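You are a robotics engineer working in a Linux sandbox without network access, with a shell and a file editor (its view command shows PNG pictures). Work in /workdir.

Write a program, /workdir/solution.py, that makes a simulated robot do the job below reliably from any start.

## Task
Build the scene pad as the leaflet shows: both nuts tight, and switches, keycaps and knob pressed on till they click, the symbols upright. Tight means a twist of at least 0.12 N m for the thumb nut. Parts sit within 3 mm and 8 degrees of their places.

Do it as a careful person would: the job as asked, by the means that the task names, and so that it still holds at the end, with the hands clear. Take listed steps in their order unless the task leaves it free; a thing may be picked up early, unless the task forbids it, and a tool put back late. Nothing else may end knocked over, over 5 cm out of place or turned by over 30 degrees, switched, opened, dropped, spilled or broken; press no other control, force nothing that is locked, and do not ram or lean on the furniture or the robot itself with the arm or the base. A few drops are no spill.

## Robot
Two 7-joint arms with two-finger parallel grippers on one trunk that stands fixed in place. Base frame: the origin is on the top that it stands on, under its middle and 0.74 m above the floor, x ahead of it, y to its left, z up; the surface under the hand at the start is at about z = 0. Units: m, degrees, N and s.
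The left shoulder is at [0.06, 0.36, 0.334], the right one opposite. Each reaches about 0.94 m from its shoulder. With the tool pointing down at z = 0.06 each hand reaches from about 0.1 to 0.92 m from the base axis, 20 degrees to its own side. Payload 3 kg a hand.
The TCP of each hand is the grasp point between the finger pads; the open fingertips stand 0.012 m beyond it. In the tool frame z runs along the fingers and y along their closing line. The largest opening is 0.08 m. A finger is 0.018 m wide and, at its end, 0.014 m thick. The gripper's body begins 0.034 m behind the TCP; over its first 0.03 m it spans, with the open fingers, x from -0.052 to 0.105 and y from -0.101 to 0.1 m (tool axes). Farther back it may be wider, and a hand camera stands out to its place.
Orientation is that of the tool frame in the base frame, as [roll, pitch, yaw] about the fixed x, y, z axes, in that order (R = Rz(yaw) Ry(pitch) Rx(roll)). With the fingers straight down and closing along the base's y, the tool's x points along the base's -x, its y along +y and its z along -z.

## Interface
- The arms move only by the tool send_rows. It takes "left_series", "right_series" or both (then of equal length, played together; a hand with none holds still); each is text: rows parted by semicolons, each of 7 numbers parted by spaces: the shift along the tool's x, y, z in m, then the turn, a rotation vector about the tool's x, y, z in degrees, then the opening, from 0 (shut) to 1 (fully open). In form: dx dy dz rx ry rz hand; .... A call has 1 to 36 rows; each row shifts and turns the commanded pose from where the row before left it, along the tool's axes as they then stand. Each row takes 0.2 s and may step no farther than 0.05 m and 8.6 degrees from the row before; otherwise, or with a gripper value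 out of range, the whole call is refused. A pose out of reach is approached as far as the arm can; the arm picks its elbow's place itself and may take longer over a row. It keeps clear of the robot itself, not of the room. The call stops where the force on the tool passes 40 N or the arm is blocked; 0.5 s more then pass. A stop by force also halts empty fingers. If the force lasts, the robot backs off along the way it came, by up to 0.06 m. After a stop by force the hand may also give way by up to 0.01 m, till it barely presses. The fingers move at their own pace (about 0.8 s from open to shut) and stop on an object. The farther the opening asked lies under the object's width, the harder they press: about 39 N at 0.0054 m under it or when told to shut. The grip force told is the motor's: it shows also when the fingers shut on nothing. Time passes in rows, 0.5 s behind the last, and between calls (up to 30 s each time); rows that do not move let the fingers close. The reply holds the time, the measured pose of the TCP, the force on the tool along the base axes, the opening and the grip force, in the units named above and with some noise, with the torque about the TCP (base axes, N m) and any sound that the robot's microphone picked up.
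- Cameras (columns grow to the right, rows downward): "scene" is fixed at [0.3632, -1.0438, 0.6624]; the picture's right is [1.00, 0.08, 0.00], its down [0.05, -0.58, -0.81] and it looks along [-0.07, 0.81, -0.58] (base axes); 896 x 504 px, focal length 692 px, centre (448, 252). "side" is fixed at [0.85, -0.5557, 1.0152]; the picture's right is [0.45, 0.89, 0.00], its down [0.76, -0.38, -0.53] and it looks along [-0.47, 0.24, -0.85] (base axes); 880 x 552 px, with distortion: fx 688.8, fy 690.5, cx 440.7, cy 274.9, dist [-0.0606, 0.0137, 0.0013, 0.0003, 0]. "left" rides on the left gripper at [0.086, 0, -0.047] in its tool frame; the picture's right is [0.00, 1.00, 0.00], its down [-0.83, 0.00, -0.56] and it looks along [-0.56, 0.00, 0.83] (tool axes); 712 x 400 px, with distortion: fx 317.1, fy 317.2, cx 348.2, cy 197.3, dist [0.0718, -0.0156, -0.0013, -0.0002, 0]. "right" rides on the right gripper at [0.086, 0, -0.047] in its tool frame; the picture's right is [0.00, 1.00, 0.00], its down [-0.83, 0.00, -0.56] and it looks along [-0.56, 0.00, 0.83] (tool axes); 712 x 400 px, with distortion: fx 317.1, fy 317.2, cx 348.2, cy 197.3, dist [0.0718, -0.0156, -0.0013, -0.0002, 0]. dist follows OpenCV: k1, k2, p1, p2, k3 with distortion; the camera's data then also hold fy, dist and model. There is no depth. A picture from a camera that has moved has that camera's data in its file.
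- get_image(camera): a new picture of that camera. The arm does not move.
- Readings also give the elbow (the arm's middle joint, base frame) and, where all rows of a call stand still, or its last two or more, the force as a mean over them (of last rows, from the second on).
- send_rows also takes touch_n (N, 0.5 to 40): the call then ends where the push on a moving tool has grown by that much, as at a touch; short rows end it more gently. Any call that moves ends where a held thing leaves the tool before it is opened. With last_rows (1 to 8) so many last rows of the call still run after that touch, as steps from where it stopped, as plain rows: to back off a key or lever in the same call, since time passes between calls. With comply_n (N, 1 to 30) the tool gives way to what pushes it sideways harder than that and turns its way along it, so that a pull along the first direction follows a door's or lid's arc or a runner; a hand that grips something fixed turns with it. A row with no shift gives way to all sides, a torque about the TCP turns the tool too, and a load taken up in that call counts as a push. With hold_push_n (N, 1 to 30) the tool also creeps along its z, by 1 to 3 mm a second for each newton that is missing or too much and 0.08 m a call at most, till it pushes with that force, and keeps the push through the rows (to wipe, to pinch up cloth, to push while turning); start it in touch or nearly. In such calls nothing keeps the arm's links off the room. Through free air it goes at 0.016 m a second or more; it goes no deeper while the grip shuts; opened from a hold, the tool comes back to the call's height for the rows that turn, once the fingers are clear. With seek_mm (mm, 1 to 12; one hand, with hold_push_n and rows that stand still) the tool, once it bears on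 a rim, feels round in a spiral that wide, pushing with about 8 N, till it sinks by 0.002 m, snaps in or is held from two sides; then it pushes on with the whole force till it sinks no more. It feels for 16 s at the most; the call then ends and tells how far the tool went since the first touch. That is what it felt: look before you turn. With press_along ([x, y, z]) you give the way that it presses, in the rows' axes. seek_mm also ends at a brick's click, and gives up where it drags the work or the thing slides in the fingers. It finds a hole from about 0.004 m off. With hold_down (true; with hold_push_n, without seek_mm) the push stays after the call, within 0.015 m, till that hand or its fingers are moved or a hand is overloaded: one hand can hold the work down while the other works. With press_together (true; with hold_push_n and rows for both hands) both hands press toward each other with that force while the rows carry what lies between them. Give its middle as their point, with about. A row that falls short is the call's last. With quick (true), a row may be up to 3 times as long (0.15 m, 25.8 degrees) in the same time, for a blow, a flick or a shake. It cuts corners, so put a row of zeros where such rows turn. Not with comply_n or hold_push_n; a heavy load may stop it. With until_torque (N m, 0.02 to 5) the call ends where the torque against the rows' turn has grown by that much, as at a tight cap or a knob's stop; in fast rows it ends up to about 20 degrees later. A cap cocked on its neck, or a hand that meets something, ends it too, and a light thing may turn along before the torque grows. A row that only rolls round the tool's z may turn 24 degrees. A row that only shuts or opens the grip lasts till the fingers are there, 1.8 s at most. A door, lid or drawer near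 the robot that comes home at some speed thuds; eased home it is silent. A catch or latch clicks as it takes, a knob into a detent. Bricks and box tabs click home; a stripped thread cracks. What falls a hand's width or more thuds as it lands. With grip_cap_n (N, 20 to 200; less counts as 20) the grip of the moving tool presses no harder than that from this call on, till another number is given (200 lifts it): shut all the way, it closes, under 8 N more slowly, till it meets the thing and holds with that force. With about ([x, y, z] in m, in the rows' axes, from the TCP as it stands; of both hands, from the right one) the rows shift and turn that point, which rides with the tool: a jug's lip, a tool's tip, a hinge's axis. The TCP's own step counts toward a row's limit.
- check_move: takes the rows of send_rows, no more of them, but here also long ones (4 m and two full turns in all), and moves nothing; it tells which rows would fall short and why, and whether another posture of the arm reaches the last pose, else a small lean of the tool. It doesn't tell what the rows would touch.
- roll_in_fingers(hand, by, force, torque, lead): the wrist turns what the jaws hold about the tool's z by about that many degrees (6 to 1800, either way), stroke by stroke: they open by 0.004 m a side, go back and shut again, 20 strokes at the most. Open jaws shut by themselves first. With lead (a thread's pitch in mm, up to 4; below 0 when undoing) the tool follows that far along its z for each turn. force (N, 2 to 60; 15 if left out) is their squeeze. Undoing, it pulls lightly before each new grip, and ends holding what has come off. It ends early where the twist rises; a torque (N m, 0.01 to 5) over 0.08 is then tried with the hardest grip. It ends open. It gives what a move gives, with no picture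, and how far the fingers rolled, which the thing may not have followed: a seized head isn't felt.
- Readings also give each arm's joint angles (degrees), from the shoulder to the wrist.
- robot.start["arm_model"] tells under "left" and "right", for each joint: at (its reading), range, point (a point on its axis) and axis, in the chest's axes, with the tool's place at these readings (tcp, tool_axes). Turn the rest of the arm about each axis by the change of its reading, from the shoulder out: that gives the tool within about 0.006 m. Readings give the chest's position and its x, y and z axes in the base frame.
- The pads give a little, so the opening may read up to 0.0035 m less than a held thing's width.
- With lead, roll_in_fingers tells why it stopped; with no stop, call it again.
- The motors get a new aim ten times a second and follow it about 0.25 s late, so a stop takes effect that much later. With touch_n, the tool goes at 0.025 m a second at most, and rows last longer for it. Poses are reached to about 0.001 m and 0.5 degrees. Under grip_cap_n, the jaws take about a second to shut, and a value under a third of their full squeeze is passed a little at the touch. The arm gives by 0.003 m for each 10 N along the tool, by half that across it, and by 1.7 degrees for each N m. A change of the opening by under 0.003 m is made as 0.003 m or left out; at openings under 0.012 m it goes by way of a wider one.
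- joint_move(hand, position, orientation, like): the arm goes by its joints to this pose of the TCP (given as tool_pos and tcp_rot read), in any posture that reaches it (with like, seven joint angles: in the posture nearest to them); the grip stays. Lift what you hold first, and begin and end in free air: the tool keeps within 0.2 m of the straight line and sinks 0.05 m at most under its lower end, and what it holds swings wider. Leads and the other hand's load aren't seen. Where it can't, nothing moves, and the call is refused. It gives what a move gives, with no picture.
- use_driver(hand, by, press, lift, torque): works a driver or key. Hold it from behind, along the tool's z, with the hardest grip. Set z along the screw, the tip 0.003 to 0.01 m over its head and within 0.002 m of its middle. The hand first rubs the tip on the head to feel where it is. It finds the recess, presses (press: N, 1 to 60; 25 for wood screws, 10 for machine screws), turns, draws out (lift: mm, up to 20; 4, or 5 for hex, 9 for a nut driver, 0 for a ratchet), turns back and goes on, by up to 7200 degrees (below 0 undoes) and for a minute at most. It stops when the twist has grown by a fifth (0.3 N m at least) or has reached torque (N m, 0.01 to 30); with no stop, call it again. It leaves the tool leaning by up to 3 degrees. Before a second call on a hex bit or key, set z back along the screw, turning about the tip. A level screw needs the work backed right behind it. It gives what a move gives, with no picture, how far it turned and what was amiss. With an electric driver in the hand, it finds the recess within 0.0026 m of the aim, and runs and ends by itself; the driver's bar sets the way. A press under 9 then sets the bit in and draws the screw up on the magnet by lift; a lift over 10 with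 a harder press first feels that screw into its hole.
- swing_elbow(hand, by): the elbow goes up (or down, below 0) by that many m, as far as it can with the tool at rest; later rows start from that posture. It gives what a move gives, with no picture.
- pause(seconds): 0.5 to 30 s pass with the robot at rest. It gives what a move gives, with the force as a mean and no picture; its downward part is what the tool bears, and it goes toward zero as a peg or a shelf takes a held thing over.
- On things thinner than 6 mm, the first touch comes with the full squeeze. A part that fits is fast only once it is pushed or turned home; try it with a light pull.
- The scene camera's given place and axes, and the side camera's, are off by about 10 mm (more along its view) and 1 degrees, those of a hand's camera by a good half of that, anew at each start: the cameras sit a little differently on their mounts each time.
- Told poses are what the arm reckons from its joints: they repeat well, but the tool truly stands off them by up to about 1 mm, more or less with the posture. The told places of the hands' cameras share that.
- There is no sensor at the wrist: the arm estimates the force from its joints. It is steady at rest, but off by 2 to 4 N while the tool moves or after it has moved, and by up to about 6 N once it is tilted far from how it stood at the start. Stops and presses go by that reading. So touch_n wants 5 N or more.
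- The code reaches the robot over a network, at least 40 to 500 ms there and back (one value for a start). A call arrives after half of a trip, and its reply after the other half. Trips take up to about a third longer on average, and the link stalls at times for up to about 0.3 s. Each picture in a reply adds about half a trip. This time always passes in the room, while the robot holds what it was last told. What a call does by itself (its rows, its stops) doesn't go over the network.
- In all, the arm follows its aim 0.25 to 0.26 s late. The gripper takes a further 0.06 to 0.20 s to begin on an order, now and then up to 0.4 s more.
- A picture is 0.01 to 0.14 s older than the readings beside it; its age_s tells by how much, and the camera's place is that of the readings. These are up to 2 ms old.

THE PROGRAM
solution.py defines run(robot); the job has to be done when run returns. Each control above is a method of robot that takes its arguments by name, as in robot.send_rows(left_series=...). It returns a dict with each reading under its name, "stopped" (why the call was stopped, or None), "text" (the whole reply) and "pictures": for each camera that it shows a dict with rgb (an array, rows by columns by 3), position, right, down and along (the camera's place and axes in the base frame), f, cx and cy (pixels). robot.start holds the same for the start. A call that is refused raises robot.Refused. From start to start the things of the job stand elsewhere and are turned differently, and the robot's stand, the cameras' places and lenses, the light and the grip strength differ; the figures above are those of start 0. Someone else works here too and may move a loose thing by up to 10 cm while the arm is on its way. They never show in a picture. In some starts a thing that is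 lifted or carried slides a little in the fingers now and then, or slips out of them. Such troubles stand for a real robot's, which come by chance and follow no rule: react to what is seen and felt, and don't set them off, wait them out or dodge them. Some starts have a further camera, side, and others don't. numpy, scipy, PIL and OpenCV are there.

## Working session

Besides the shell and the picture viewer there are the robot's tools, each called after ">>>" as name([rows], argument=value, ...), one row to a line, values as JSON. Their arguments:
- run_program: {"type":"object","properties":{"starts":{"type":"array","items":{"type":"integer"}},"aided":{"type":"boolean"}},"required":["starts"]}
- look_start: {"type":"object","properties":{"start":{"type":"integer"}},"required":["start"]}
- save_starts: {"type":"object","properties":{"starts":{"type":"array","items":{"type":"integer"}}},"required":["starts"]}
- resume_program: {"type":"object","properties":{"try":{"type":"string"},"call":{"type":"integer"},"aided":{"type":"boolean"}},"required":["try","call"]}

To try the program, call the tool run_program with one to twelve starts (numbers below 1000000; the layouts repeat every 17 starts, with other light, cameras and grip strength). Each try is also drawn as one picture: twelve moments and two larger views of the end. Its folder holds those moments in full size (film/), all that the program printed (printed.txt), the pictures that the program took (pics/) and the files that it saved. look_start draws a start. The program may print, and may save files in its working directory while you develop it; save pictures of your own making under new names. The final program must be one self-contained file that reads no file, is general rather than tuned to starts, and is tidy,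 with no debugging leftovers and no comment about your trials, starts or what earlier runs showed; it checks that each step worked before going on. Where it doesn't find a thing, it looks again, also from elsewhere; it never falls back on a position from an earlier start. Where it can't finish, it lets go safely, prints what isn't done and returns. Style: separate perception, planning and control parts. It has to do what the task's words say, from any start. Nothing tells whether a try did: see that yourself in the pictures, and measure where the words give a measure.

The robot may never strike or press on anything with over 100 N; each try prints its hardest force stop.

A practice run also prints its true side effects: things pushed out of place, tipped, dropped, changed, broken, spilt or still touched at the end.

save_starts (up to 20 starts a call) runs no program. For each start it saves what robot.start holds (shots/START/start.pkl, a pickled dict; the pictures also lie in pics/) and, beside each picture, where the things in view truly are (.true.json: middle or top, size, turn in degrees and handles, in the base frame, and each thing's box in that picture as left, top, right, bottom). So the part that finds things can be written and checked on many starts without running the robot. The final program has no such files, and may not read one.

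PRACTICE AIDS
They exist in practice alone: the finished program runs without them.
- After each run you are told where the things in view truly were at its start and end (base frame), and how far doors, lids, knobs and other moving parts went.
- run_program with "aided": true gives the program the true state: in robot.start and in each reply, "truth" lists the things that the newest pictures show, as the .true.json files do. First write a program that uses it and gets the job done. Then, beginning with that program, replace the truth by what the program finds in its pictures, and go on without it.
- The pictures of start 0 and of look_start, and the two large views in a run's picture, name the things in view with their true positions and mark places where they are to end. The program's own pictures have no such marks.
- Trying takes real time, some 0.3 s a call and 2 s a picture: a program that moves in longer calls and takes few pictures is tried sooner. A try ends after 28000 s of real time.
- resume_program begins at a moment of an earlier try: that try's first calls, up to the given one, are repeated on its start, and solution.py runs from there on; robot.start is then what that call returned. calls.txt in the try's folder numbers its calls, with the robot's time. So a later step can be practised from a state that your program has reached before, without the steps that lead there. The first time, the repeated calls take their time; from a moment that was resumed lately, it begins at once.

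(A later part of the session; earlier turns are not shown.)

```bash
cd /workdir && cat src/c_watch.py src/d_kin.py src/e_room.py
```

```text
PAD_BOX = np.array([176, 76, 16]) * MM
LOOK_ALIKES = {"nut": ["pause"], "pause": ["nut"], "knob": ["stop"], "stop": ["knob"], "switch": ["record"],
               "record": ["switch"]}


class Bench:
    """What is known about the table: the pad, the leaflet, the loose parts and the ground not yet searched."""

    def __init__(self, leaflet, pad):
        self.leaflet, self.pad = leaflet, pad
        self.mounted = []
        self.sheets = {"board": None, "plate": None}        # those that lie loose, with their poses once seen
        self.rest = None                                    # where the plate lay on its rails
        self.blobs = []
        self.suspect = None                                 # where something went missing
        self.search_anew()

    def search_anew(self):
        cells = ground((0, 0), 0.52, 0.04).reshape(-1, 3)
        cells = apply(self.pad, cells[(np.abs(cells[:, 1]) < 0.34) & (np.abs(cells[:, :2]) > (0.12, 0.07)).any(1)])
        x, y, _ = apply(inv(self.leaflet), cells).T
        self.unseen = cells[(np.abs(x) > LEAFLET_WIDTH / 2 + 0.03) | (y < -0.03)] * [1, 1, 0]

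    def note(self, view):
        """Replaces what was known by what the view shows, as far as it shows it well."""
        eye = place_of(view.camera)
        self.note_sheets(view)
        view = view.without(box_corners(self.pad, PAD_BOX), box_corners(self.pad, (0.155, 0.05, 0.04)))
        for pose in self.sheets.values():
            if pose is not None:
                view.hide(box_corners(pose, (*SHEET, PLATE_THICK), 2 * MM))

        def shown(places):
            around = np.reshape(places, (-1, 1, 3)) + square(36, z=8)
            near = (np.abs(around - eye)[..., :2] < min(1.5 * eye[2], 0.33)).all((1, 2))
            return near & view.plan(np.ones(view.hidden.shape, np.uint8), around).all(1)

        fresh = blobs(view)
        kept = []
        for old in self.blobs:
            twins = [k for k, new in enumerate(fresh) if norm(new.place - old.place) < 0.018]
            if twins and fresh[twins[0]].distance > 1.3 * old.distance:
                fresh[twins[0]] = old
            elif not twins and not shown(old.place)[0]:
                kept.append(old)
        self.blobs = kept + fresh
        if len(self.unseen):
            self.unseen = self.unseen[~shown(self.unseen)]

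    def note_sheets(self, view):
        eye = place_of(view.camera)
        for name in self.sheets:
            if eye[2] > 0.2:
                stencil = sheet_stencil(SHEET_COLOURS[name], 10)
                pose, score = best_match([view], stencil, eye, min(1.6 * eye[2], 0.7), 5 * MM, range(0, 180, 6))
                if score > 0.75:
                    self.sheets[name] = raised(pose, 8 * MM)

    def leads(self, kind, unlikely=False):
        """Rough poses at which such a part may lie, the likeliest first."""
        if kind.name in SHEET_COLOURS:
            return [pose for pose in [self.sheets.get(kind.name)] if pose is not None]
        names = [kind.name] + LOOK_ALIKES.get(kind.name, [])
        names += [name for name in SMALL_KINDS if unlikely and name not in names]
        nearest_first = sorted(self.blobs, key=lambda blob: norm(blob.place - place_of(self.pad)))
        return [frame(blob.place) for name in names for blob in nearest_first if blob.name == name]

    def neighbours(self, part):
        """Kinds and rough poses of the small parts that lie close to this one, the nearest first."""
        others = sorted(((SMALL_KINDS[blob.name], frame(blob.place)) for blob in self.blobs), key=lambda pair: apart(pair[1], part))
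        return [(kind, pose) for kind, pose in others if 0.015 < apart(pose, part) < 0.13]

    def next_to_search(self):
        """The unseen place nearest to the suspect one, or else to the pad; it then counts as searched."""
        middle = place_of(self.pad) if self.suspect is None else self.suspect
        place = self.unseen[norm(self.unseen - middle, axis=1).argmin()]
        self.unseen = self.unseen[norm(self.unseen - place, axis=1) > 0.06]
        return place

    def taken(self, kind, pose):
        self.blobs = [blob for blob in self.blobs if apart(frame(blob.place), pose) > 0.015]
        self.sheets.pop(kind.name, None)
        self.suspect = None
        if kind is PLATE and self.rest is None and pose[2, 3] > 8 * MM:
            self.rest = pose

    def laid_down(self, kind, pose):
        if kind.name in SHEET_COLOURS:
            self.sheets[kind.name] = pose
        else:
            self.blobs.append(Blob(place_of(pose) * [1, 1, 0], kind.name, 0.2))

    def dropped(self, kind, place):
        """A part fell near this place: the search starts there."""
        if kind.name in SHEET_COLOURS:
            self.sheets[kind.name] = None
        self.search_anew()
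        self.suspect = place * [1, 1, 0]

    def clutter(self, but=None):
        """Balls that stand for what lies on the table, without the part at the given pose."""
        balls = [(*blob.place[:2], 0.006, 0.0125) for blob in self.blobs
                 if but is None or norm(blob.place[:2] - but[:2, 3]) > 0.015]
        balls += [(*apply(self.pad, (*pin, 0.031)), 0.006) for pin in STUDS + [SHAFT] * bool(self.mounted)]
        balls += [(*apply(self.pad @ seat.pose, (0, 0, seat.kind.size[2] - 0.007)), 0.0105) for seat in self.mounted[2:]]
        slabs = [(self.pad, PAD_BOX, 0.003)] + [(self.pad, SHEET, PLATE_Z - 0.01)] * (len(self.mounted) >= 2)
        slabs += [(pose, SHEET, 0.0) for pose in self.sheets.values()
                  if pose is not None and (but is None or apart(pose, but) > 0.03)]
        for pose, size, height in slabs:
            places = np.meshgrid(*(np.linspace(-0.5, 0.5, count) * (side - 0.018) for side, count in zip(size, (12, 4))))
            balls += [(*apply(pose, (x, y, height)), 0.01) for x, y in zip(*map(np.ravel, places))]
        if self.rest is not None:
            balls += [(*apply(self.rest, (x, y, -0.006)), 0.007) for x in (-0.045, 0.045)
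                      for y in np.arange(-0.135, 0.04, 0.01)]
        return np.array(balls)

    @property
    def top(self):
        """The edges and the stencil of the pad as far as it is built."""
        if len(self.mounted) >= 2:
            return partial(built_edges, self.mounted), sheet_stencil("orange", PLATE_Z / MM)
        if self.mounted:
            return covered_base_edges, sheet_stencil("green", DECK_Z / MM)
        return base_edges, BASE_STENCIL

    def track_pad(self, views, wide=False):
        """Measures the pad anew, since it slides easily. Tells whether it was found."""
        edges, stencil = self.top
        guess = level(*place_of(self.pad), yaw_of(self.pad))
        if wide:
            yaws = yaw_of(guess) + np.arange(-60, 61, 4)
            guess = best_match(views, stencil, place_of(guess), 0.25, 3 * MM, yaws)[0]
        for reaches, needed in (((5, 3, 2, 1.5), 0.7), ((20, 15, 10, 7, 5, 3, 2, 1.5), 0.5)):
            sighting = settle(edges, views, guess, (4 * MM, 4 * MM, 1.5 * MM, 0.3, 0.3, 3), reaches)
            if sighting.support > needed and sighting.count > 24:
                self.pad = sighting.pose
                return True
        return False


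# ======================================================================================================
# Planning: the arms' kinematics and the room around them
# ======================================================================================================

def beads(start, end, radius, count):
    return [(*point, radius) for point in np.linspace(start, end, count)]


SHOULDER = np.array([0.06, -0.36, 0.334])                   # of the right arm; the left is its mirror image
UPPER_ARM, FOREARM = np.array([0.0825, 0, 0.316]), np.array([-0.0825, 0, 0.384])
WRIST_OFFSET, WRIST_TO_TCP = 0.088, 0.207
MIRROR = np.diag([1.0, -1, 1, 1])

# Balls (x, y, z, radius) that fill each link, in the frame of the joint that moves it.
LINK_BALLS = [np.array(balls) for balls in (
    beads((0, 0, -0.19), (0, 0, -0.13), 0.056, 3) + beads((0, -0.02, -0.09), (0, -0.07, 0), 0.057, 3),
    beads((0, 0, 0), (0, 0.07, 0), 0.057, 3) + beads((0, 0.03, 0.07), (0, 0, 0.18), 0.057, 3),
    beads((0, 0, 0.22), (0.0825, 0.055, 0.316), 0.056, 4),
    beads((0, 0, 0), (0, -0.055, 0), 0.055, 2) + beads((-0.04, -0.03, 0.05), (-0.0825, 0, 0.11), 0.056, 2),
    beads((0, 0, -0.24), (0, 0.015, -0.19), 0.055, 2) + beads((0, 0.055, -0.15), (0, 0.09, -0.06), 0.032, 4)
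    + [(0, 0.08, 0, 0.05), (0, 0.045, 0, 0.05)],
    [(0, 0, 0, 0.048), (-0.044, 0, -0.005, 0.045)] + beads((-0.088, 0, -0.035), (-0.088, 0, 0.03), 0.046, 3),
)]
HAND_BALLS = np.array(
    beads((0, -0.08, -0.055), (0, 0.08, -0.055), 0.025, 7) + beads((0, -0.075, -0.08), (0, 0.075, -0.08), 0.028, 6)
    + beads((0, -0.075, -0.125), (0, 0.075, -0.125), 0.022, 2) + beads((0, 0, -0.115), (0, 0, -0.15), 0.045, 2)
    + beads((-0.046, -0.012, -0.051), (-0.046, 0.012, -0.051), 0.008, 2) + [(-0.034, 0, -0.066, 0.019)]
    + beads((0.094, -0.009, -0.062), (0.094, 0.009, -0.062), 0.012, 2) + [(0.06, 0, -0.08, 0.012), (0.09, 0, -0.072, 0.015)]
    + beads((0, -0.025, -0.022), (0, 0.025, -0.022), 0.014, 3) + beads((0, -0.018, 0), (0, 0.018, 0), 0.012, 3))
FINGER_BALLS = 6                                            # the last of the hand's
FOOT_BALLS = np.array(
    beads((0, 0, 0.005), (0, 0, 0.089), 0.0688, 4) + [(0, 0, 0.134, 0.0665)] + beads((-0.054, 0, 0.081), (-0.069, 0, 0.049), 0.064, 2)
    + beads((-0.003, -0.0685, 0), (-0.135, -0.046, 0), 0.0143, 8) + beads((-0.003, 0.0685, 0), (-0.135, 0.046, 0), 0.0143, 8)
) + [*SHOULDER[:2], 0, 0]
MAST_BALLS = np.array(
    beads((0, 0, 0.005), (0, 0, 0.04), 0.052, 2) + beads((0.04, 0, 0.085), (-0.11, 0, 0.085), 0.032, 6)
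    + beads((-0.005, 0, 0.11), (-0.17, 0, 0.85), 0.027, 22) + [(-0.17, 0, 0.85, 0.15)])
NO_LOAD = np.zeros((0, 4))
PERCH = np.array([47.0, -20, 0, 70, 0, 152, 0])             # high over the shoulder; the camera overlooks the table
FIRST_BALL = np.cumsum([0] + [len(balls) for balls in LINK_BALLS + [HAND_BALLS]])


class Chain:
    """Forward and closed-form inverse kinematics of one arm, for many postures at once."""

    def __init__(self, side, ranges):
        self.mirror = MIRROR if side == "left" else np.eye(4)
        self.low, self.high = np.array(ranges, float).T
        self.foot = FOOT_BALLS * np.diag(self.mirror)

    def _links(self, q):
        steps = (frame(SHOULDER) @ turn("z", q[..., 0]), turn("y", q[..., 1]), turn("z", q[..., 2]),
                 frame(UPPER_ARM) @ turn("y", q[..., 3]), frame(FOREARM) @ turn("z", q[..., 4]),
                 turn("y", q[..., 5]), shift(-WRIST_OFFSET, 0, WRIST_TO_TCP) @ turn("z", q[..., 6]))
        return list(itertools.accumulate(steps, np.matmul))

    def tool(self, q):
        return self.mirror @ self._links(np.asarray(q, float))[-1] @ self.mirror

    def balls(self, q, load=NO_LOAD):
        """The balls of the links, the hand and its load, in that order: postures x balls x 4."""
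        links = self._links(np.atleast_2d(q))
        sets = LINK_BALLS + [np.r_[HAND_BALLS, load * np.diag(self.mirror)]]
        middles = np.concatenate([balls[:, :3] @ link[:, :3, :3].transpose(0, 2, 1) + link[:, None, :3, 3]
                                  for link, balls in zip(links, sets)], 1)
        radii = np.broadcast_to(np.concatenate(sets)[:, 3:], middles.shape[:2] + (1,))
        return np.concatenate([middles, radii], 2) * np.diag(self.mirror)

    def slack(self, q):
        """Degrees to the nearest end of any joint's range."""
        return np.minimum(q - self.low, self.high - q).min(-1)

    def postures(self, pose, step=4.0):
        """All postures that reach the pose, sampled along the last joint."""
        q7 = np.tile(np.arange(self.low[6], self.high[6], step), 4)
        wrist_way, shoulder_way = np.repeat([[1, 1, -1, -1], [1, -1, 1, -1]], len(q7) // 4, axis=1)
        wrist = self.mirror @ pose @ self.mirror @ turn("z", -q7) @ shift(WRIST_OFFSET, 0, -WRIST_TO_TCP)
        back = np.einsum("nji,nj->ni", wrist[:, :3, :3], SHOULDER - wrist[:, :3, 3])
        upper, fore = norm(UPPER_ARM), norm(FOREARM)
        with np.errstate(invalid="ignore"):
            bend = np.arccos(((back ** 2).sum(1) - upper ** 2 - fore ** 2) / (2 * upper * fore))
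            q4 = np.degrees(bend + np.arccos(UPPER_ARM @ FOREARM / (upper * fore)))
            wanted = -FOREARM - turn("y", -q4)[:, :3, :3] @ UPPER_ARM
            swing = np.arccos(wanted[:, 2] / np.hypot(back[:, 0], back[:, 2]))
        q6 = np.degrees(wrist_way * swing - np.arctan2(back[:, 0], back[:, 2]))
        seen = np.einsum("nij,nj->ni", turn("y", q6)[:, :3, :3], back)
        q5 = np.degrees(np.arctan2(0, wanted[:, 0]) - np.arctan2(seen[:, 1], seen[:, 0]))
        r = wrist @ turn("y", -q6) @ turn("z", -q5) @ turn("y", -q4)
        q1 = np.degrees(np.arctan2(shoulder_way * r[:, 1, 2], shoulder_way * r[:, 0, 2]))
        q2 = np.degrees(shoulder_way * np.arccos(np.clip(r[:, 2, 2], -1, 1)))
        q3 = np.degrees(np.arctan2(shoulder_way * r[:, 2, 1], -shoulder_way * r[:, 2, 0]))
        q = np.c_[wrap(q1), q2, wrap(q3), q4, wrap(q5), wrap(q6 - 90) + 90, q7]
        return q[self.slack(q) > 0]

    def follow(self, q, pose):
        """The posture that small joint steps reach from q when the tool is led to the pose."""
        q = np.array(q, float)
        for _ in range(25):
            tools = self.tool(q + np.r_[np.zeros((1, 7)), 0.01 * np.eye(7)])
            misses = inv(tools) @ pose
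            misses = np.c_[misses[:, :3, 3] / 0.004, Rotation.from_matrix(misses[:, :3, :3]).as_rotvec(degrees=True)]
            if norm(misses[0]) < 0.02:
                return q
            slope = (misses[0] - misses[1:]).T / 0.01
            for _ in range(2):
                step = slope.T @ np.linalg.solve(slope @ slope.T + 1e-3 * np.eye(6), misses[0])
                slope = slope * np.where(step > 0, q < self.high - 3, q > self.low + 3)
            q = np.clip(q + step * min(1.0, 8 / (np.abs(step).max() + 1e-9)), self.low + 2, self.high - 2)
        return None


def ball_gaps(balls, others):
    """Smallest gap for each posture between its balls and the others, which stand still or move with it."""
    if others.ndim == 2:
        distances = cdist(balls[..., :3].reshape(-1, 3), others[:, :3]).reshape(*balls.shape[:2], -1)
    else:
        distances = norm(balls[:, :, None, :3] - others[:, None, :, :3], axis=-1)
    return (distances - balls[:, :, None, 3] - others[..., None, :, 3]).min((1, 2))


TRAVEL_FLOOR = 0.055
BERTH = 0.032                                               # the robot keeps its hands at least that far from itself
ELBOW_ROOM = 0.17                                           # what any arm needs round its shoulder to turn
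JOINT_WEIGHTS = np.array([1, 1.5, 1, 1, 0.7, 0.7, 0.2])


class Room:
    """Where the arms may go.

    At first they stay high and over the ground that the robot covered at the start. Once the leaflet is found,
    they keep off it and in front of its back, where a wall may be.
    """

    def __init__(self, arms):
        self.arms, self.leaflet, self.clutter = arms, None, None
        self.at_start = np.r_[self.robot_balls(), [[*SHOULDER * (1, way, 1), ELBOW_ROOM] for way in (1, -1)]]
        self.fence = self._fence(turn("z", np.arange(0, 360, 10.0))[:, :3, 0], 0.02)

    def _fence(self, normals, slack):
        return np.c_[normals, (self.at_start[:, :3] @ normals.T + self.at_start[:, 3:]).max(0) + slack]

    def robot_balls(self, without=None):
        """The mast and the arms. Once the room is furnished, the arm that doesn't work waits on its perch."""
        resting = without is not None and self.leaflet is not None
        return np.concatenate([MAST_BALLS] + [np.r_[arm.chain.foot, arm.chain.balls(PERCH if resting else arm.q)[0]]
                                              for arm in self.arms if arm is not without])

    def in_the_way(self, arm, q):
        """The balls of the robot that can hide the table from this arm's camera."""
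        return np.r_[self.robot_balls(without=arm), arm.chain.foot, arm.chain.balls(q)[0, :FIRST_BALL[6]]]

    def furnish(self, leaflet, backward):
        corners = leaflet_corners(leaflet)
        self.leaflet = ConvexHull(corners).equations
        self.fence = self._fence(backward[None], 0.0)
        self.fence[0, 3] = max(self.fence[0, 3], (corners @ backward).max() - 0.02)

    def clearance(self, arm, q, load=NO_LOAD, at_work=False):
        """For each posture, the smallest gap that is left beyond the margins; below zero it isn't safe.

        The arm travels high over the clutter and well away from the robot; at work it may come close to both.
        """
        balls = arm.chain.balls(q, load)
        middles, radii, heights = balls[..., :3], balls[..., 3], balls[..., 2] - balls[..., 3]
        _, shoulder, _, elbow, forearm, wrist, hand, held = FIRST_BALL
        other, berth = self.robot_balls(without=arm), BERTH + (0.0 if at_work else 0.009)
        gaps = [((self.fence[:, 3] - middles @ self.fence[:, :3].T).min(2) - radii).min(1),
                ball_gaps(balls[:, shoulder:], other[:len(MAST_BALLS)]) - (0.0 if at_work else 0.012),
                ball_gaps(balls[:, shoulder:], other[len(MAST_BALLS):]) - berth,
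                ball_gaps(balls[:, forearm:], arm.chain.foot) - berth,
                ball_gaps(balls[:, forearm + 2:], balls[:, :shoulder]) - berth,
                ball_gaps(balls[:, wrist:], balls[:, shoulder:elbow - 2]) - berth * 0.7,
                ball_gaps(balls[:, hand:], balls[:, elbow:wrist - 2]),
                heights[:, shoulder:hand].min(1) - TRAVEL_FLOOR]
        if self.leaflet is not None:
            gaps.append(((middles @ self.leaflet[:, :3].T + self.leaflet[:, 3]).max(2) - radii).min(1) - 0.015)
        if not at_work:
            gaps.append(heights[:, forearm:].min(1) - (LEAFLET_HEIGHT + 0.03 if self.leaflet is None else TRAVEL_FLOOR))
        elif self.clutter is not None:
            body = slice(hand, held - FINGER_BALLS)
            gaps.append(ball_gaps(balls[:, body], self.clutter) - 0.002)
        return np.min(gaps, 0)

    def awkwardness(self, arm, q, load=NO_LOAD, at_work=False):
        """A cost for each posture: infinite if it isn't safe, low with the elbow up, a straight wrist and room."""
        q = np.atleast_2d(q)
        clearance, slack = self.clearance(arm, q, load, at_work), arm.chain.slack(q)
        cost = (0.3 * np.abs(q[:, 2]) + 0.4 * np.maximum(0, np.abs(q[:, 4]) - 45) + np.maximum(0, q[:, 3] - 160)
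                + 3 * np.maximum(0, 8 - slack) + 2000 * np.maximum(0, 0.012 - clearance))
        return np.where((clearance > 0) & (slack > 1.5), cost, np.inf)

    def posture(self, arm, hover, work=None, load=NO_LOAD):
        """The best posture to travel to at the hovering pose, from which the tool can go on to work; and its cost."""
        above, below = arm.chain.postures(hover), arm.chain.postures(hover if work is None else work)
        if not len(above) or not len(below):
            return None, np.inf
        costs = self.awkwardness(arm, above, load)
        if work is not None:
            leaps = cdist(above, below, "chebyshev")
            onward = self.awkwardness(arm, below, load, True) + np.where(leaps < 60, np.maximum(0, leaps - 25), np.inf)
            costs = np.maximum(costs, onward.min(1))
        costs += 0.04 * np.abs(above - arm.q).sum(1)
        return (above[costs.argmin()], costs.min()) if np.isfinite(costs.min()) else (None, np.inf)

    def hand_room(self, tool):
        """The gap that any hand at this pose has to the mast and the arms' feet, beyond what it must keep."""
        hand = np.c_[apply(tool, HAND_BALLS[:, :3]), HAND_BALLS[:, 3]][None]
        return min(ball_gaps(hand, MAST_BALLS)[0], *(ball_gaps(hand, arm.chain.foot)[0] - BERTH for arm in self.arms))

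    def straight_way(self, arm, goal, load):
        """Tool poses that lead gently along a straight line to the goal posture; None if the arm can't follow it."""
        tools = arm.chain.tool(np.linspace(arm.q, goal, 30))
        start, end = tools[[0, -1]]
        yaw = np.diff(np.unwrap([yaw_of(tool) for tool in tools], period=360)).sum()
        lean = [frame(rotation=pose[:3, :3]) for pose in (start, turn("z", -yaw) @ end)]
        count = int(max(norm(place_of(end) - place_of(start)) / 0.024, (abs(yaw) + norm(untwist(inv(lean[0]) @ lean[1]))) / 8))
        poses = [frame(place_of(start) + share * (place_of(end) - place_of(start))) @ turn("z", share * yaw) @ blend(*lean, share)
                 for share in np.linspace(0, 1, count + 2)]
        postures = [arm.q]
        for pose in poses[1:]:
            postures.append(arm.chain.follow(postures[-1], pose))
            if postures[-1] is None:
                return None
        self.clutter = None
        if (self.clearance(arm, np.array(postures[1:]), load, True) > 0).all() and np.abs(postures[-1] - goal).max() < 70:
            return poses

    def routes(self, arm, goal, load, dice):
        """Yields lists of postures that lead to the goal along free, straight joint paths, shortest first."""
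        start = arm.q
        needed = min(0.0, self.clearance(arm, start, load)[0] - 2 * MM)

        def free(a, b):
            postures = np.linspace(a, b, int(np.abs(b - a).max() / 2.5) + 2)
            least = np.minimum(0, needed + np.abs(postures - start).max(1) * 0.5 * MM)
            return all((self.clearance(arm, postures[::stride], load) >= least[::stride]).all()
                       for stride in (6, 1))

        def length(*way):
            return sum(norm((b - a) * JOINT_WEIGHTS) for a, b in zip(way, way[1:]))

        if free(start, goal):
            yield [goal]
        vias = start + dice.uniform(0, 1, (500, 1)) * (goal - start)
        vias += dice.normal(size=vias.shape) * dice.uniform(5, 40, (500, 1))
        vias = vias[(arm.chain.slack(vias) > 4) & (self.clearance(arm, vias, load) > 5 * MM)]
        from_start, to_goal = [], []
        for via in sorted(vias, key=lambda via: length(start, via, goal))[:150]:
            ends = free(start, via), free(via, goal)
            if all(ends):
                yield [via, goal]
            elif any(ends):
                (from_start if ends[0] else to_goal).append(via)
        for a, b in sorted(itertools.product(from_start, to_goal), key=lambda pair: length(start, *pair, goal))[:300]:
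            if free(a, b):
                yield [a, b, goal]


def legs(chain, start, end):
    """Splits a straight joint path till the tool keeps near the straight line, and not far under it, on each leg."""
    places = chain.tool(np.linspace(start, end, 9))[:, :3, 3]
    astray = norm(places - np.linspace(places[0], places[-1], 9), axis=1).max()
    if astray < 0.14 and places[:, 2].min() > places[[0, -1], 2].min() - 0.035:
        return [end]
    middle = (start + end) / 2
    return legs(chain, start, middle) + legs(chain, middle, end)
```

```bash
cd /workdir && cat src/f_grasp.py src/g_hand.py
```

```text
# ------------------------------------------------------------------------------------------------------
# Where to look from, and how to take and set down a part
# ------------------------------------------------------------------------------------------------------

MOUNT = frame((0.086, 0, -0.047), Rotation.from_euler("xyz", (-34.2, 0, 90), degrees=True).as_matrix())
TIPS_TO_TOOL = DOWN @ shift(z=-FINGERTIP)
EASY = 90                                                   # a plan that costs less needs no alternative
HOVER = 0.085                                               # height of the TCP over a place of work


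def finger_corners(gap):
    """Corners of the two fingers in the tool frame."""
    profile = ((0, FINGERTIP), (0.0145, FINGERTIP), (0.028, -0.03), (0, -0.035))
    return [np.array([(x, way * (gap / 2 + y), z) for x in (-0.0095, 0.0095) for y, z in profile]) for way in (1, -1)]


def looking(point, yaw, lean, distance):
    """The tool pose from which the camera sees the point in its middle, leaning from the vertical toward the yaw."""
    camera = level(*point, yaw) @ DOWN @ turn("y", 34.2 - lean) @ frame(rotation=MOUNT[:3, :3]) @ shift(z=-distance)
    return camera @ inv(MOUNT)


def hovering(kind, tool):
    """The pose, back along the fingers, at which the hand travels to and from a place of work."""
    height = HOVER + 0.01 * (kind is BOARD or kind is PLATE) + 0.08 * max(0.0, -tool[2, 0])
    return tool @ shift(z=(height - tool[2, 3]) / min(tool[2, 2], -0.5))


def tips_of(tool):
    return apply(tool, (0, 0, FINGERTIP))


def lowest_point(tool):
    """Height of the fingertips, or of the hand's body if that is lower."""
    balls = np.r_[HAND_BALLS[:-FINGER_BALLS], [(x, 0, FINGERTIP, 0) for x in (-0.009, 0.009)]]
    return (apply(tool, balls[:, :3])[:, 2] - balls[:, 3]).min()


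def opening_for(kind):
    return min(FULL_OPENING, kind.width + 0.012)


def load_of(kind, held):
    """Balls for a part that has this pose in the tool frame; small parts vanish between the fingers."""
    if kind.name not in SHEET_COLOURS:
        return NO_LOAD
    places = [(x, y, 0) for x in np.linspace(-0.07, 0.07, 8) for y in (-0.019, 0.019)]
    return np.c_[apply(held, places), np.full(len(places), 0.014)]


def fingers_clear(tool, opening, clutter):
    """Whether the open fingers can come straight down to this pose."""
    tips = tool @ shift(z=FINGERTIP)
    x, y, z = apply(inv(level(*place_of(tips), yaw_of(tips))), clutter[:, :3]).T
    lean = 0.016 * tool[2, 0] / tool[2, 2]
    along = np.maximum(np.abs(x - lean / 2) - 0.009 - abs(lean) / 2, 0)
    gaps = np.hypot(along, np.maximum(np.abs(y) - opening / 2 - 0.016, 0))
    return bool(((gaps > clutter[:, 3]) | (z + clutter[:, 3] < lowest_point(tool) - tips[2, 3] - 0.3 * MM)
                 | (z - clutter[:, 3] > 0.03)).all())


# Ways to get at a part in a corner, with their risks: how the hand leans, how far the fingers reach past the
# part's middle (mm), and how askew they close on a square part.
TILTS = {0: 0, -12: 4, 15: 4, -22: 9, 30: 8, -33: 16, 43: 14, 50: 20, 55: 30}
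BITES = {9: 0, 5: 3, 2: 9, -0.5: 20, -2.5: 35, -4: 55}
SKEWS = {0: 0, -11: 8, 11: 8, -22: 22, 22: 22}


def leaning_grips(kind):
    """Pairs of a risk and a grip, the surest first."""
    if kind.name in SHEET_COLOURS:
        return [(risk, raised(grip, 0.009 * abs(np.sin(np.radians(tilt)))) @ turn("y", tilt) @ TIPS_TO_TOOL)
                for tilt, risk in TILTS.items() for grip in kind.grips]
    grips, round_part = [], kind.turns == 12
    for tilt, bite, skew in itertools.product(TILTS, BITES, (0, 15) if round_part else SKEWS):
        tool = turn("y", tilt) @ TIPS_TO_TOOL
        tool = raised(tool, 0.7 * MM - lowest_point(tool))
        angle = np.radians(abs(tilt)) + 1e-6
        ahead = min(0.009 * np.cos(angle), (kind.waist - tips_of(tool)[2]) / np.tan(angle))
        short = ahead - bite * MM
        risk = TILTS[tilt] + BITES[bite] + (0 if round_part else SKEWS[skew])
        if (bite > 0 or not round_part) and short + 0.009 * np.cos(angle) > -2 * MM:
            grips += [(risk, turn("z", yaw_of(grip) + skew) @ shift(np.copysign(1, tilt) * short) @ tool) for grip in kind.grips]
    return sorted(grips, key=lambda pair: pair[0])


# How to move a part: the arm, the tool's pose on the part, and the part's pose at its goal.
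Plan = namedtuple("Plan", "cost arm grip goal")


class Planner:
    def __init__(self, room, bench):
        self.room, self.bench = room, bench
        self.failed = []                                    # arms, with the poses at which they couldn't take a part

    def outlook(self, arms, point, distance):
        """The arm and posture that see the point most easily, from farther off if need be; or None."""
        self.room.clutter = self.bench.clutter()
        options = []
        for farther, (rank, arm) in itertools.product((0, 0.04, 0.08, 0.14), enumerate(arms)):
            for yaw, lean in itertools.product(range(0, 360, 45), (5, 18, 34.2, 48)):
                q, cost = self.room.posture(arm, looking(point, yaw, lean, distance + farther))
                if q is not None and self._sees(arm, q, point):
                    options.append((cost + 25 * rank + 0.4 * abs(lean - 30) + 600 * farther, arm, q))
            if options and min(option[0] for option in options) < 30 + 1000 * farther + 25 * rank:
                break
        return min(options, key=lambda option: option[0])[1:] if options else None

    def _sees(self, arm, q, point):
        line = np.linspace(place_of(arm.chain.tool(q) @ MOUNT), point, 20)
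        on_leaflet = ((line @ self.room.leaflet[:, :3].T + self.room.leaflet[:, 3]).max(1) < 0.01).any()
        return not on_leaflet and ball_gaps(np.c_[line, np.zeros(20)][None], self.room.in_the_way(arm, q))[0] > 0.012

    def calibration_postures(self, arm):
        """Over the base: one posture with the hand rolled all round, and two off to the sides."""
        self.room.clutter = None

        def over(x, height):
            options = [self.room.posture(arm, self.bench.pad @ level(x, 0, height, yaw) @ DOWN) for yaw in range(0, 360, 45)]
            return min(options, key=lambda option: option[1])[0]

        middle = over(0, 0.13)
        rolled = [] if middle is None else [np.r_[middle[:6], roll] for roll in (85, 0, -85, -170)]
        postures = rolled + [q for q in (over(-0.06, 0.19), over(0.06, 0.19)) if q is not None]
        return [q for q in postures if self.room.clearance(arm, q)[0] > 0]

    def easiest(self, arm, tools):
        return min(tools, key=lambda tool: self._reach(arm, None, tool))

    def _reach(self, arm, kind, tool, load=NO_LOAD):
        return self.room.posture(arm, hovering(kind, tool), tool, load)[1]

    def _hopeless(self, arm, tool):
        """Whether the arm has failed at a pose much like this one, and with no less room."""
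        return any(other is arm and apart(pose, tool) < 0.025 and norm(untwist(inv(pose) @ tool)[3:]) < 13
                   and self.room.hand_room(tool) < self.room.hand_room(pose) + 1.5 * MM for other, pose in self.failed)

    def _takes(self, arms, kind, part, grips):
        """Plans, as yet without a goal, for the first few of the grips (with their risks) that can be made."""
        self.room.clutter = self.bench.clutter(but=part)
        obstacles = np.concatenate([self.room.clutter, MAST_BALLS] + [arm.chain.foot for arm in arms])
        plans = []
        for risk, grip in grips:
            tool = part @ grip
            if len(plans) < 24 and self.room.hand_room(tool) > 0 and fingers_clear(tool, opening_for(kind), obstacles):
                tried = [Plan(self._reach(arm, kind, tool) + 12 * rank + risk, arm, grip, None)
                         for rank, arm in enumerate(arms) if not self._hopeless(arm, tool)]
                plans += [plan for plan in tried if np.isfinite(plan.cost)]
        return sorted(plans, key=lambda plan: plan.cost)

    def _deliveries(self, kind, takes, goals, fits, weight=1):
        known, plans = {}, []
        for take, goal in itertools.product(takes, goals):
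            tool = goal @ take.grip
            key = (take.arm.side, *np.round(tool[:3].ravel(), 3))
            if key not in known:
                known[key] = self._reach(take.arm, kind, tool, load_of(kind, inv(take.grip))) if fits(tool) else np.inf
            plans.append(take._replace(cost=take.cost + weight * known[key], goal=goal))
        return sorted((plan for plan in plans if np.isfinite(plan.cost)), key=lambda plan: plan.cost)

    def to_seat(self, arms, part, seat):
        """Plans that take the part straight to its seat, with the goal in the pad's frame."""
        kind, pad = seat.kind, self.bench.pad
        takes = self._takes(arms, kind, part, [(0, grip @ TIPS_TO_TOOL) for grip in kind.grips])
        self.room.clutter = None
        goals = [pad @ seat.pose @ turn("z", 360 * k / kind.turns) for k in range(kind.turns)]
        between_rows = kind.name not in ("board", "plate", "nut")
        plans = self._deliveries(kind, takes, goals, lambda tool: not between_rows or abs(tool[:3, 1] @ pad[:3, 1]) > 0.99, 2)
        return [plan._replace(goal=inv(pad) @ plan.goal) for plan in plans]

    def at_seat(self, arms, seat):
        """The easiest way to take hold of a part that stands in its seat."""
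        self.room.clutter = None
        grips = [seat.kind.grips[0] @ turn("z", yaw) @ TIPS_TO_TOOL for yaw in (0, 180)]
        plans = [Plan(self._reach(arm, seat.kind, self.bench.pad @ seat.pose @ grip) + 12 * rank, arm, grip, seat.pose)
                 for (rank, arm), grip in itertools.product(enumerate(arms), grips)]
        return min(plans, key=lambda plan: plan.cost)

    def free_spots(self, kind, but=None):
        """Places of bare table near the pad that both arms reach easily, the best first."""
        spots = apply(self.bench.pad, ground((0, 0), 0.24, 0.02).reshape(-1, 3) * [1, 0.75, 1])
        spots = spots[(spots @ self.room.leaflet[:, :3].T + self.room.leaflet[:, 3]).max(1) > 0.06]
        clutter = self.bench.clutter(but)
        room = (cdist(spots[:, :2], clutter[:, :2]) - clutter[:, 3]).min(1) - norm(kind.size[:2]) / 2
        reaches = cdist(spots[:, :2], [SHOULDER[:2], SHOULDER[:2] * (1, -1)])
        strain = np.abs(reaches - np.clip(reaches, 0.36, 0.66)).sum(1) + np.maximum(0, 0.25 - norm(spots, axis=1))
        merit = 4 * np.minimum(room, 0.035) - strain - 0.15 * norm(spots - place_of(self.bench.pad), axis=1)
        return spots[np.argsort(-merit)[:min(6, (room > 0.01).sum())]] * [1, 1, 0]

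    def aside(self, kind, takes, part=None):
        """Plans that bring a part, taken in one of these ways, to a free spot."""
        self.room.clutter = self.bench.clutter(but=part)
        for spot in self.free_spots(kind, part) if takes else []:
            goals = [level(*spot, yaw_of(self.bench.pad) + yaw) for yaw in range(0, 360, 90)]
            plans = self._deliveries(kind, takes, goals, lambda tool: fingers_clear(tool, opening_for(kind), self.room.clutter))
            if plans:
                return plans
        return []

    def out_of_corner(self, arms, kind, part):
        """Plans that move a part which is hard to get at to a free spot, with the hand leaning if need be."""
        takes = self._takes(arms, kind, part, leaning_grips(kind))
        return next(filter(None, (self.aside(kind, takes[k:k + 4], part) for k in range(0, len(takes), 4))), [])


# ======================================================================================================
# Control
# ======================================================================================================

class Setback(Exception):
    """Something didn't work this time; the job looks again and goes on from what it sees."""


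class NoWay(Setback):
    """An arm can't get to where it is wanted."""


class Dropped(Setback):
    """A part slipped out of the fingers."""

    def __init__(self, kind, place):
        super().__init__(f"the {kind.name} slipped out of the fingers")
        self.kind, self.place = kind, place


class Link:
    """The calls to the robot, its newest readings and the clicks that it has heard."""

    def __init__(self, robot):
        self.robot, self.readings, self.clicks = robot, robot.start, 0

    def call(self, name, **arguments):
        reply = getattr(self.robot, name)(**arguments)
        if "time_s" in reply:
            self.readings = reply
        self.clicks += any(sound in str(reply.get("heard", "")) for sound in ("snap", "click"))
        return reply


STILL = np.zeros(6)
STIFFNESS = np.array([6500, 6500, 3300])                    # N a metre, of the arm with the tool pointing down


def steps_between(start, end, stride):
    gap = untwist(inv(start) @ end)
    count = max(1, int(np.ceil(max(norm(gap[:3]) / stride, norm(gap[3:]) / 8) - 1e-6)))
    poses = [blend(start, end, k / count) for k in range(count + 1)]
    return [untwist(inv(a) @ b) for a, b in zip(poses, poses[1:])]


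class Arm:
    """One arm with its gripper and camera. Its poses are those that follow from the camera's told place."""

    def __init__(self, link, side):
        self.link, self.side = link, side
        self.chain = Chain(side, link.readings["arm_model"][side]["range"])
        self.camera_fix = np.eye(4)
        self.reading_fix = np.eye(4)
        self.aim, self.opening = self.pose, FULL_OPENING
        self.kind = self.held = None                        # what the fingers hold, and its pose in the tool frame
        self.held_gap, self.held_well = 0.0, True
        self.idle_force = np.zeros(3)
        self.table_z = 0.0                                  # as the fingertips last felt it

    def read(self, name):
        return np.array(self.link.readings[f"{self.side}_{name}"], float)

    @property
    def q(self):
        return self.read("joint angles")

    @property
    def gap(self):
        return float(self.read("finger_gap"))

    @property
    def pose(self):
        turned = Rotation.from_euler("xyz", self.read("tcp_rot"), degrees=True)
        return self.reading_fix @ frame(self.read("tool_pos"), turned.as_matrix())

    @property
    def load(self):
        return NO_LOAD if self.kind is None else load_of(self.kind, self.held)

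    def look(self):
        view = View(self.link.call("get_image", camera=self.side)["pictures"][self.side], self.camera_fix)
        view.tool = view.told @ inv(MOUNT)
        self.reading_fix = view.tool @ inv(self.pose) @ self.reading_fix
        for finger in finger_corners(self.gap):
            view.hide(apply(view.tool, finger))
        return view

    def rows(self, steps):
        rows = (" ".join(f"{value:.6f}" for value in (*step, self.opening / FULL_OPENING)) for step in steps)
        return {f"{self.side}_series": "; ".join(rows)}

    def can_reach(self, *poses):
        """Asks the robot whether the tool would get to these poses, one after the other."""
        steps = [untwist(inv(a) @ b) for a, b in zip((self.aim, *poses), poses)]
        return "fall short" not in self.link.robot.check_move(**self.rows(steps))["text"]

    def play(self, steps, **options):
        """Runs the steps as rows. Tells whether they ran to their end; if not, the aim is where the tool got."""
        for first in range(0, len(steps), 36):
            batch = steps[first:first + 36]
            reply = self.link.call("send_rows", **self.rows(batch), **options)
            ran = not reply["stopped"] and "out of reach" not in reply["text"]
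            self.aim = reduce(np.matmul, map(twist, batch), self.aim) if ran else self.pose
            self.check_hold()
            if not ran:
                return False
        return True

    def check_hold(self):
        """Notices when the fingers close further on what they hold, and raises if they shut on nothing."""
        if self.kind and self.gap < self.held_gap - 1.5 * MM:
            self.link.call("pause", seconds=0.6)
            self.held_gap = self.gap
            if self.gap < 1.5 * MM:
                kind, self.kind = self.kind, None
                raise Dropped(kind, place_of(self.pose))

    def move(self, target, stride=0.04):
        if not self.play(steps_between(self.aim, target, stride) + [STILL]):
            if norm(place_of(self.pose) - place_of(target)) > 6 * MM:
                raise NoWay(f"the {self.side} hand was stopped on its way")

    def rise(self, height, stride=0.04):
        self.move(raised(self.aim, height), stride)

    def steer(self, target, tolerance=0.25 * MM, lever=0.03):
        """Comes down on the target again and again, till the joints' friction leaves the fingertips on it."""
        for attempt in range(6):
            miss = untwist(inv(self.pose) @ target)
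            astray = norm((tips_of(target) - tips_of(self.pose))[:2]) + lever * np.radians(abs(miss[5]))
            if astray < tolerance * (1 + 0.15 * attempt) and abs(miss[2]) < 1.5 * MM and norm(miss[3:5]) < 0.9:
                return
            aim = self.aim @ twist(miss * (0.7 if attempt else 1.0))
            above = raised(aim, 4 * MM)
            if not self.play(steps_between(self.aim, above, 0.02) + [STILL] + steps_between(above, aim, 2 * MM) + [STILL]):
                raise NoWay(f"the {self.side} hand was stopped while lining up")

    def touch(self, height):
        """Sinks slowly till the TCP is at that height or something bears it, and tells whether something does.

        The force is only an estimate, so a touch counts when the next try gets no farther.
        """
        start, self.idle_force = self.aim, self.read("force")
        for _ in range(8):
            before = self.pose[2, 3]
            ran = self.play(steps_between(self.aim, raised(self.aim, min(0.0, height - before)), 1.2 * MM) + [STILL], touch_n=5)
            if ran and self.pose[2, 3] < height + 1.5 * MM:
                return False
            borne = raised(start, self.pose[2, 3] - start[2, 3])
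            if ran:
                self.move(borne)
            self.aim = borne
            if before - self.pose[2, 3] < 0.5 * MM:
                break
        return True

    def press(self, force, depth):
        """After a touch, pushes down till it clicks or the force or the depth is reached, and lets up again.

        The hand gives way to the side as it goes, since the arm's spring would otherwise push aslant.
        """
        start, top, clicks = self.aim, self.pose[2, 3], self.link.clicks
        for _ in range(30):
            excess = self.read("force") - self.idle_force - (0, 0, force)
            if excess[2] > -1.5 or top - self.pose[2, 3] > depth or self.link.clicks > clicks:
                break
            step = np.clip(excess / STIFFNESS, np.array([-0.7, -0.7, -1.3]) * MM, np.array([0.7, 0.7, -0.5]) * MM)
            if not self.play(steps_between(self.aim, frame(step) @ self.aim, 2 * MM) + [STILL] * 2):
                break
        self.move(raised(start, self.pose[2, 3] - start[2, 3]), 4 * MM)

    def grip(self, opening):
        self.opening = opening
        self.play([STILL], grip_cap_n=40)

    def screw(self, degrees, pitch, torque):
        """Turns what is between the fingers, stroke by stroke. Tells why it stopped early, if it did."""
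        reply = self.link.call("roll_in_fingers", hand=self.side, by=degrees, lead=pitch / MM, torque=torque, force=40)
        self.aim, self.opening = self.pose, self.gap
        return reply["stopped"] or ""

    def swing(self, q):
        """Goes by the joints to a posture, in shorter legs if need be; tells whether the robot took the orders."""
        target, start = self.chain.tool(q), self.q
        angles = Rotation.from_matrix(target[:3, :3]).as_euler("xyz", degrees=True)
        try:
            reply = self.link.call("joint_move", hand=self.side, position=place_of(target).tolist(),
                                   orientation=angles.tolist(), like=np.asarray(q, float).tolist())
        except self.link.robot.Refused:
            return np.abs(q - start).max() > 40 and self.swing((start + q) / 2) and self.swing(q)
        if reply["stopped"]:
            self.aim = self.pose
            self.check_hold()
            raise Setback(f"the {self.side} arm was stopped on its way")
        self.aim = self.reading_fix @ target
        self.check_hold()
        return True

    def travel(self, room, goal, dice):
        """Goes to a posture along a free route; a part is carried low and gently where that can be done."""
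        way = room.straight_way(self, goal, self.load) if self.kind else None
        if way and self.play([untwist(inv(a) @ b) for a, b in zip(way, way[1:])] + [STILL]):
            if np.abs(goal - self.q).max() < 25 or self.swing(goal):
                return
        for _ in range(3):
            start = self.q
            if np.abs(goal - start).max() < 1:
                return
            for route in itertools.islice(room.routes(self, goal, self.load, dice), 8):
                way = [start] + route
                if all(self.swing(q) for a, b in zip(way, way[1:]) for q in legs(self.chain, a, b)):
                    return
                if np.abs(self.q - start).max() > 1:
                    break
        raise NoWay(f"the {self.side} arm found no way")
```

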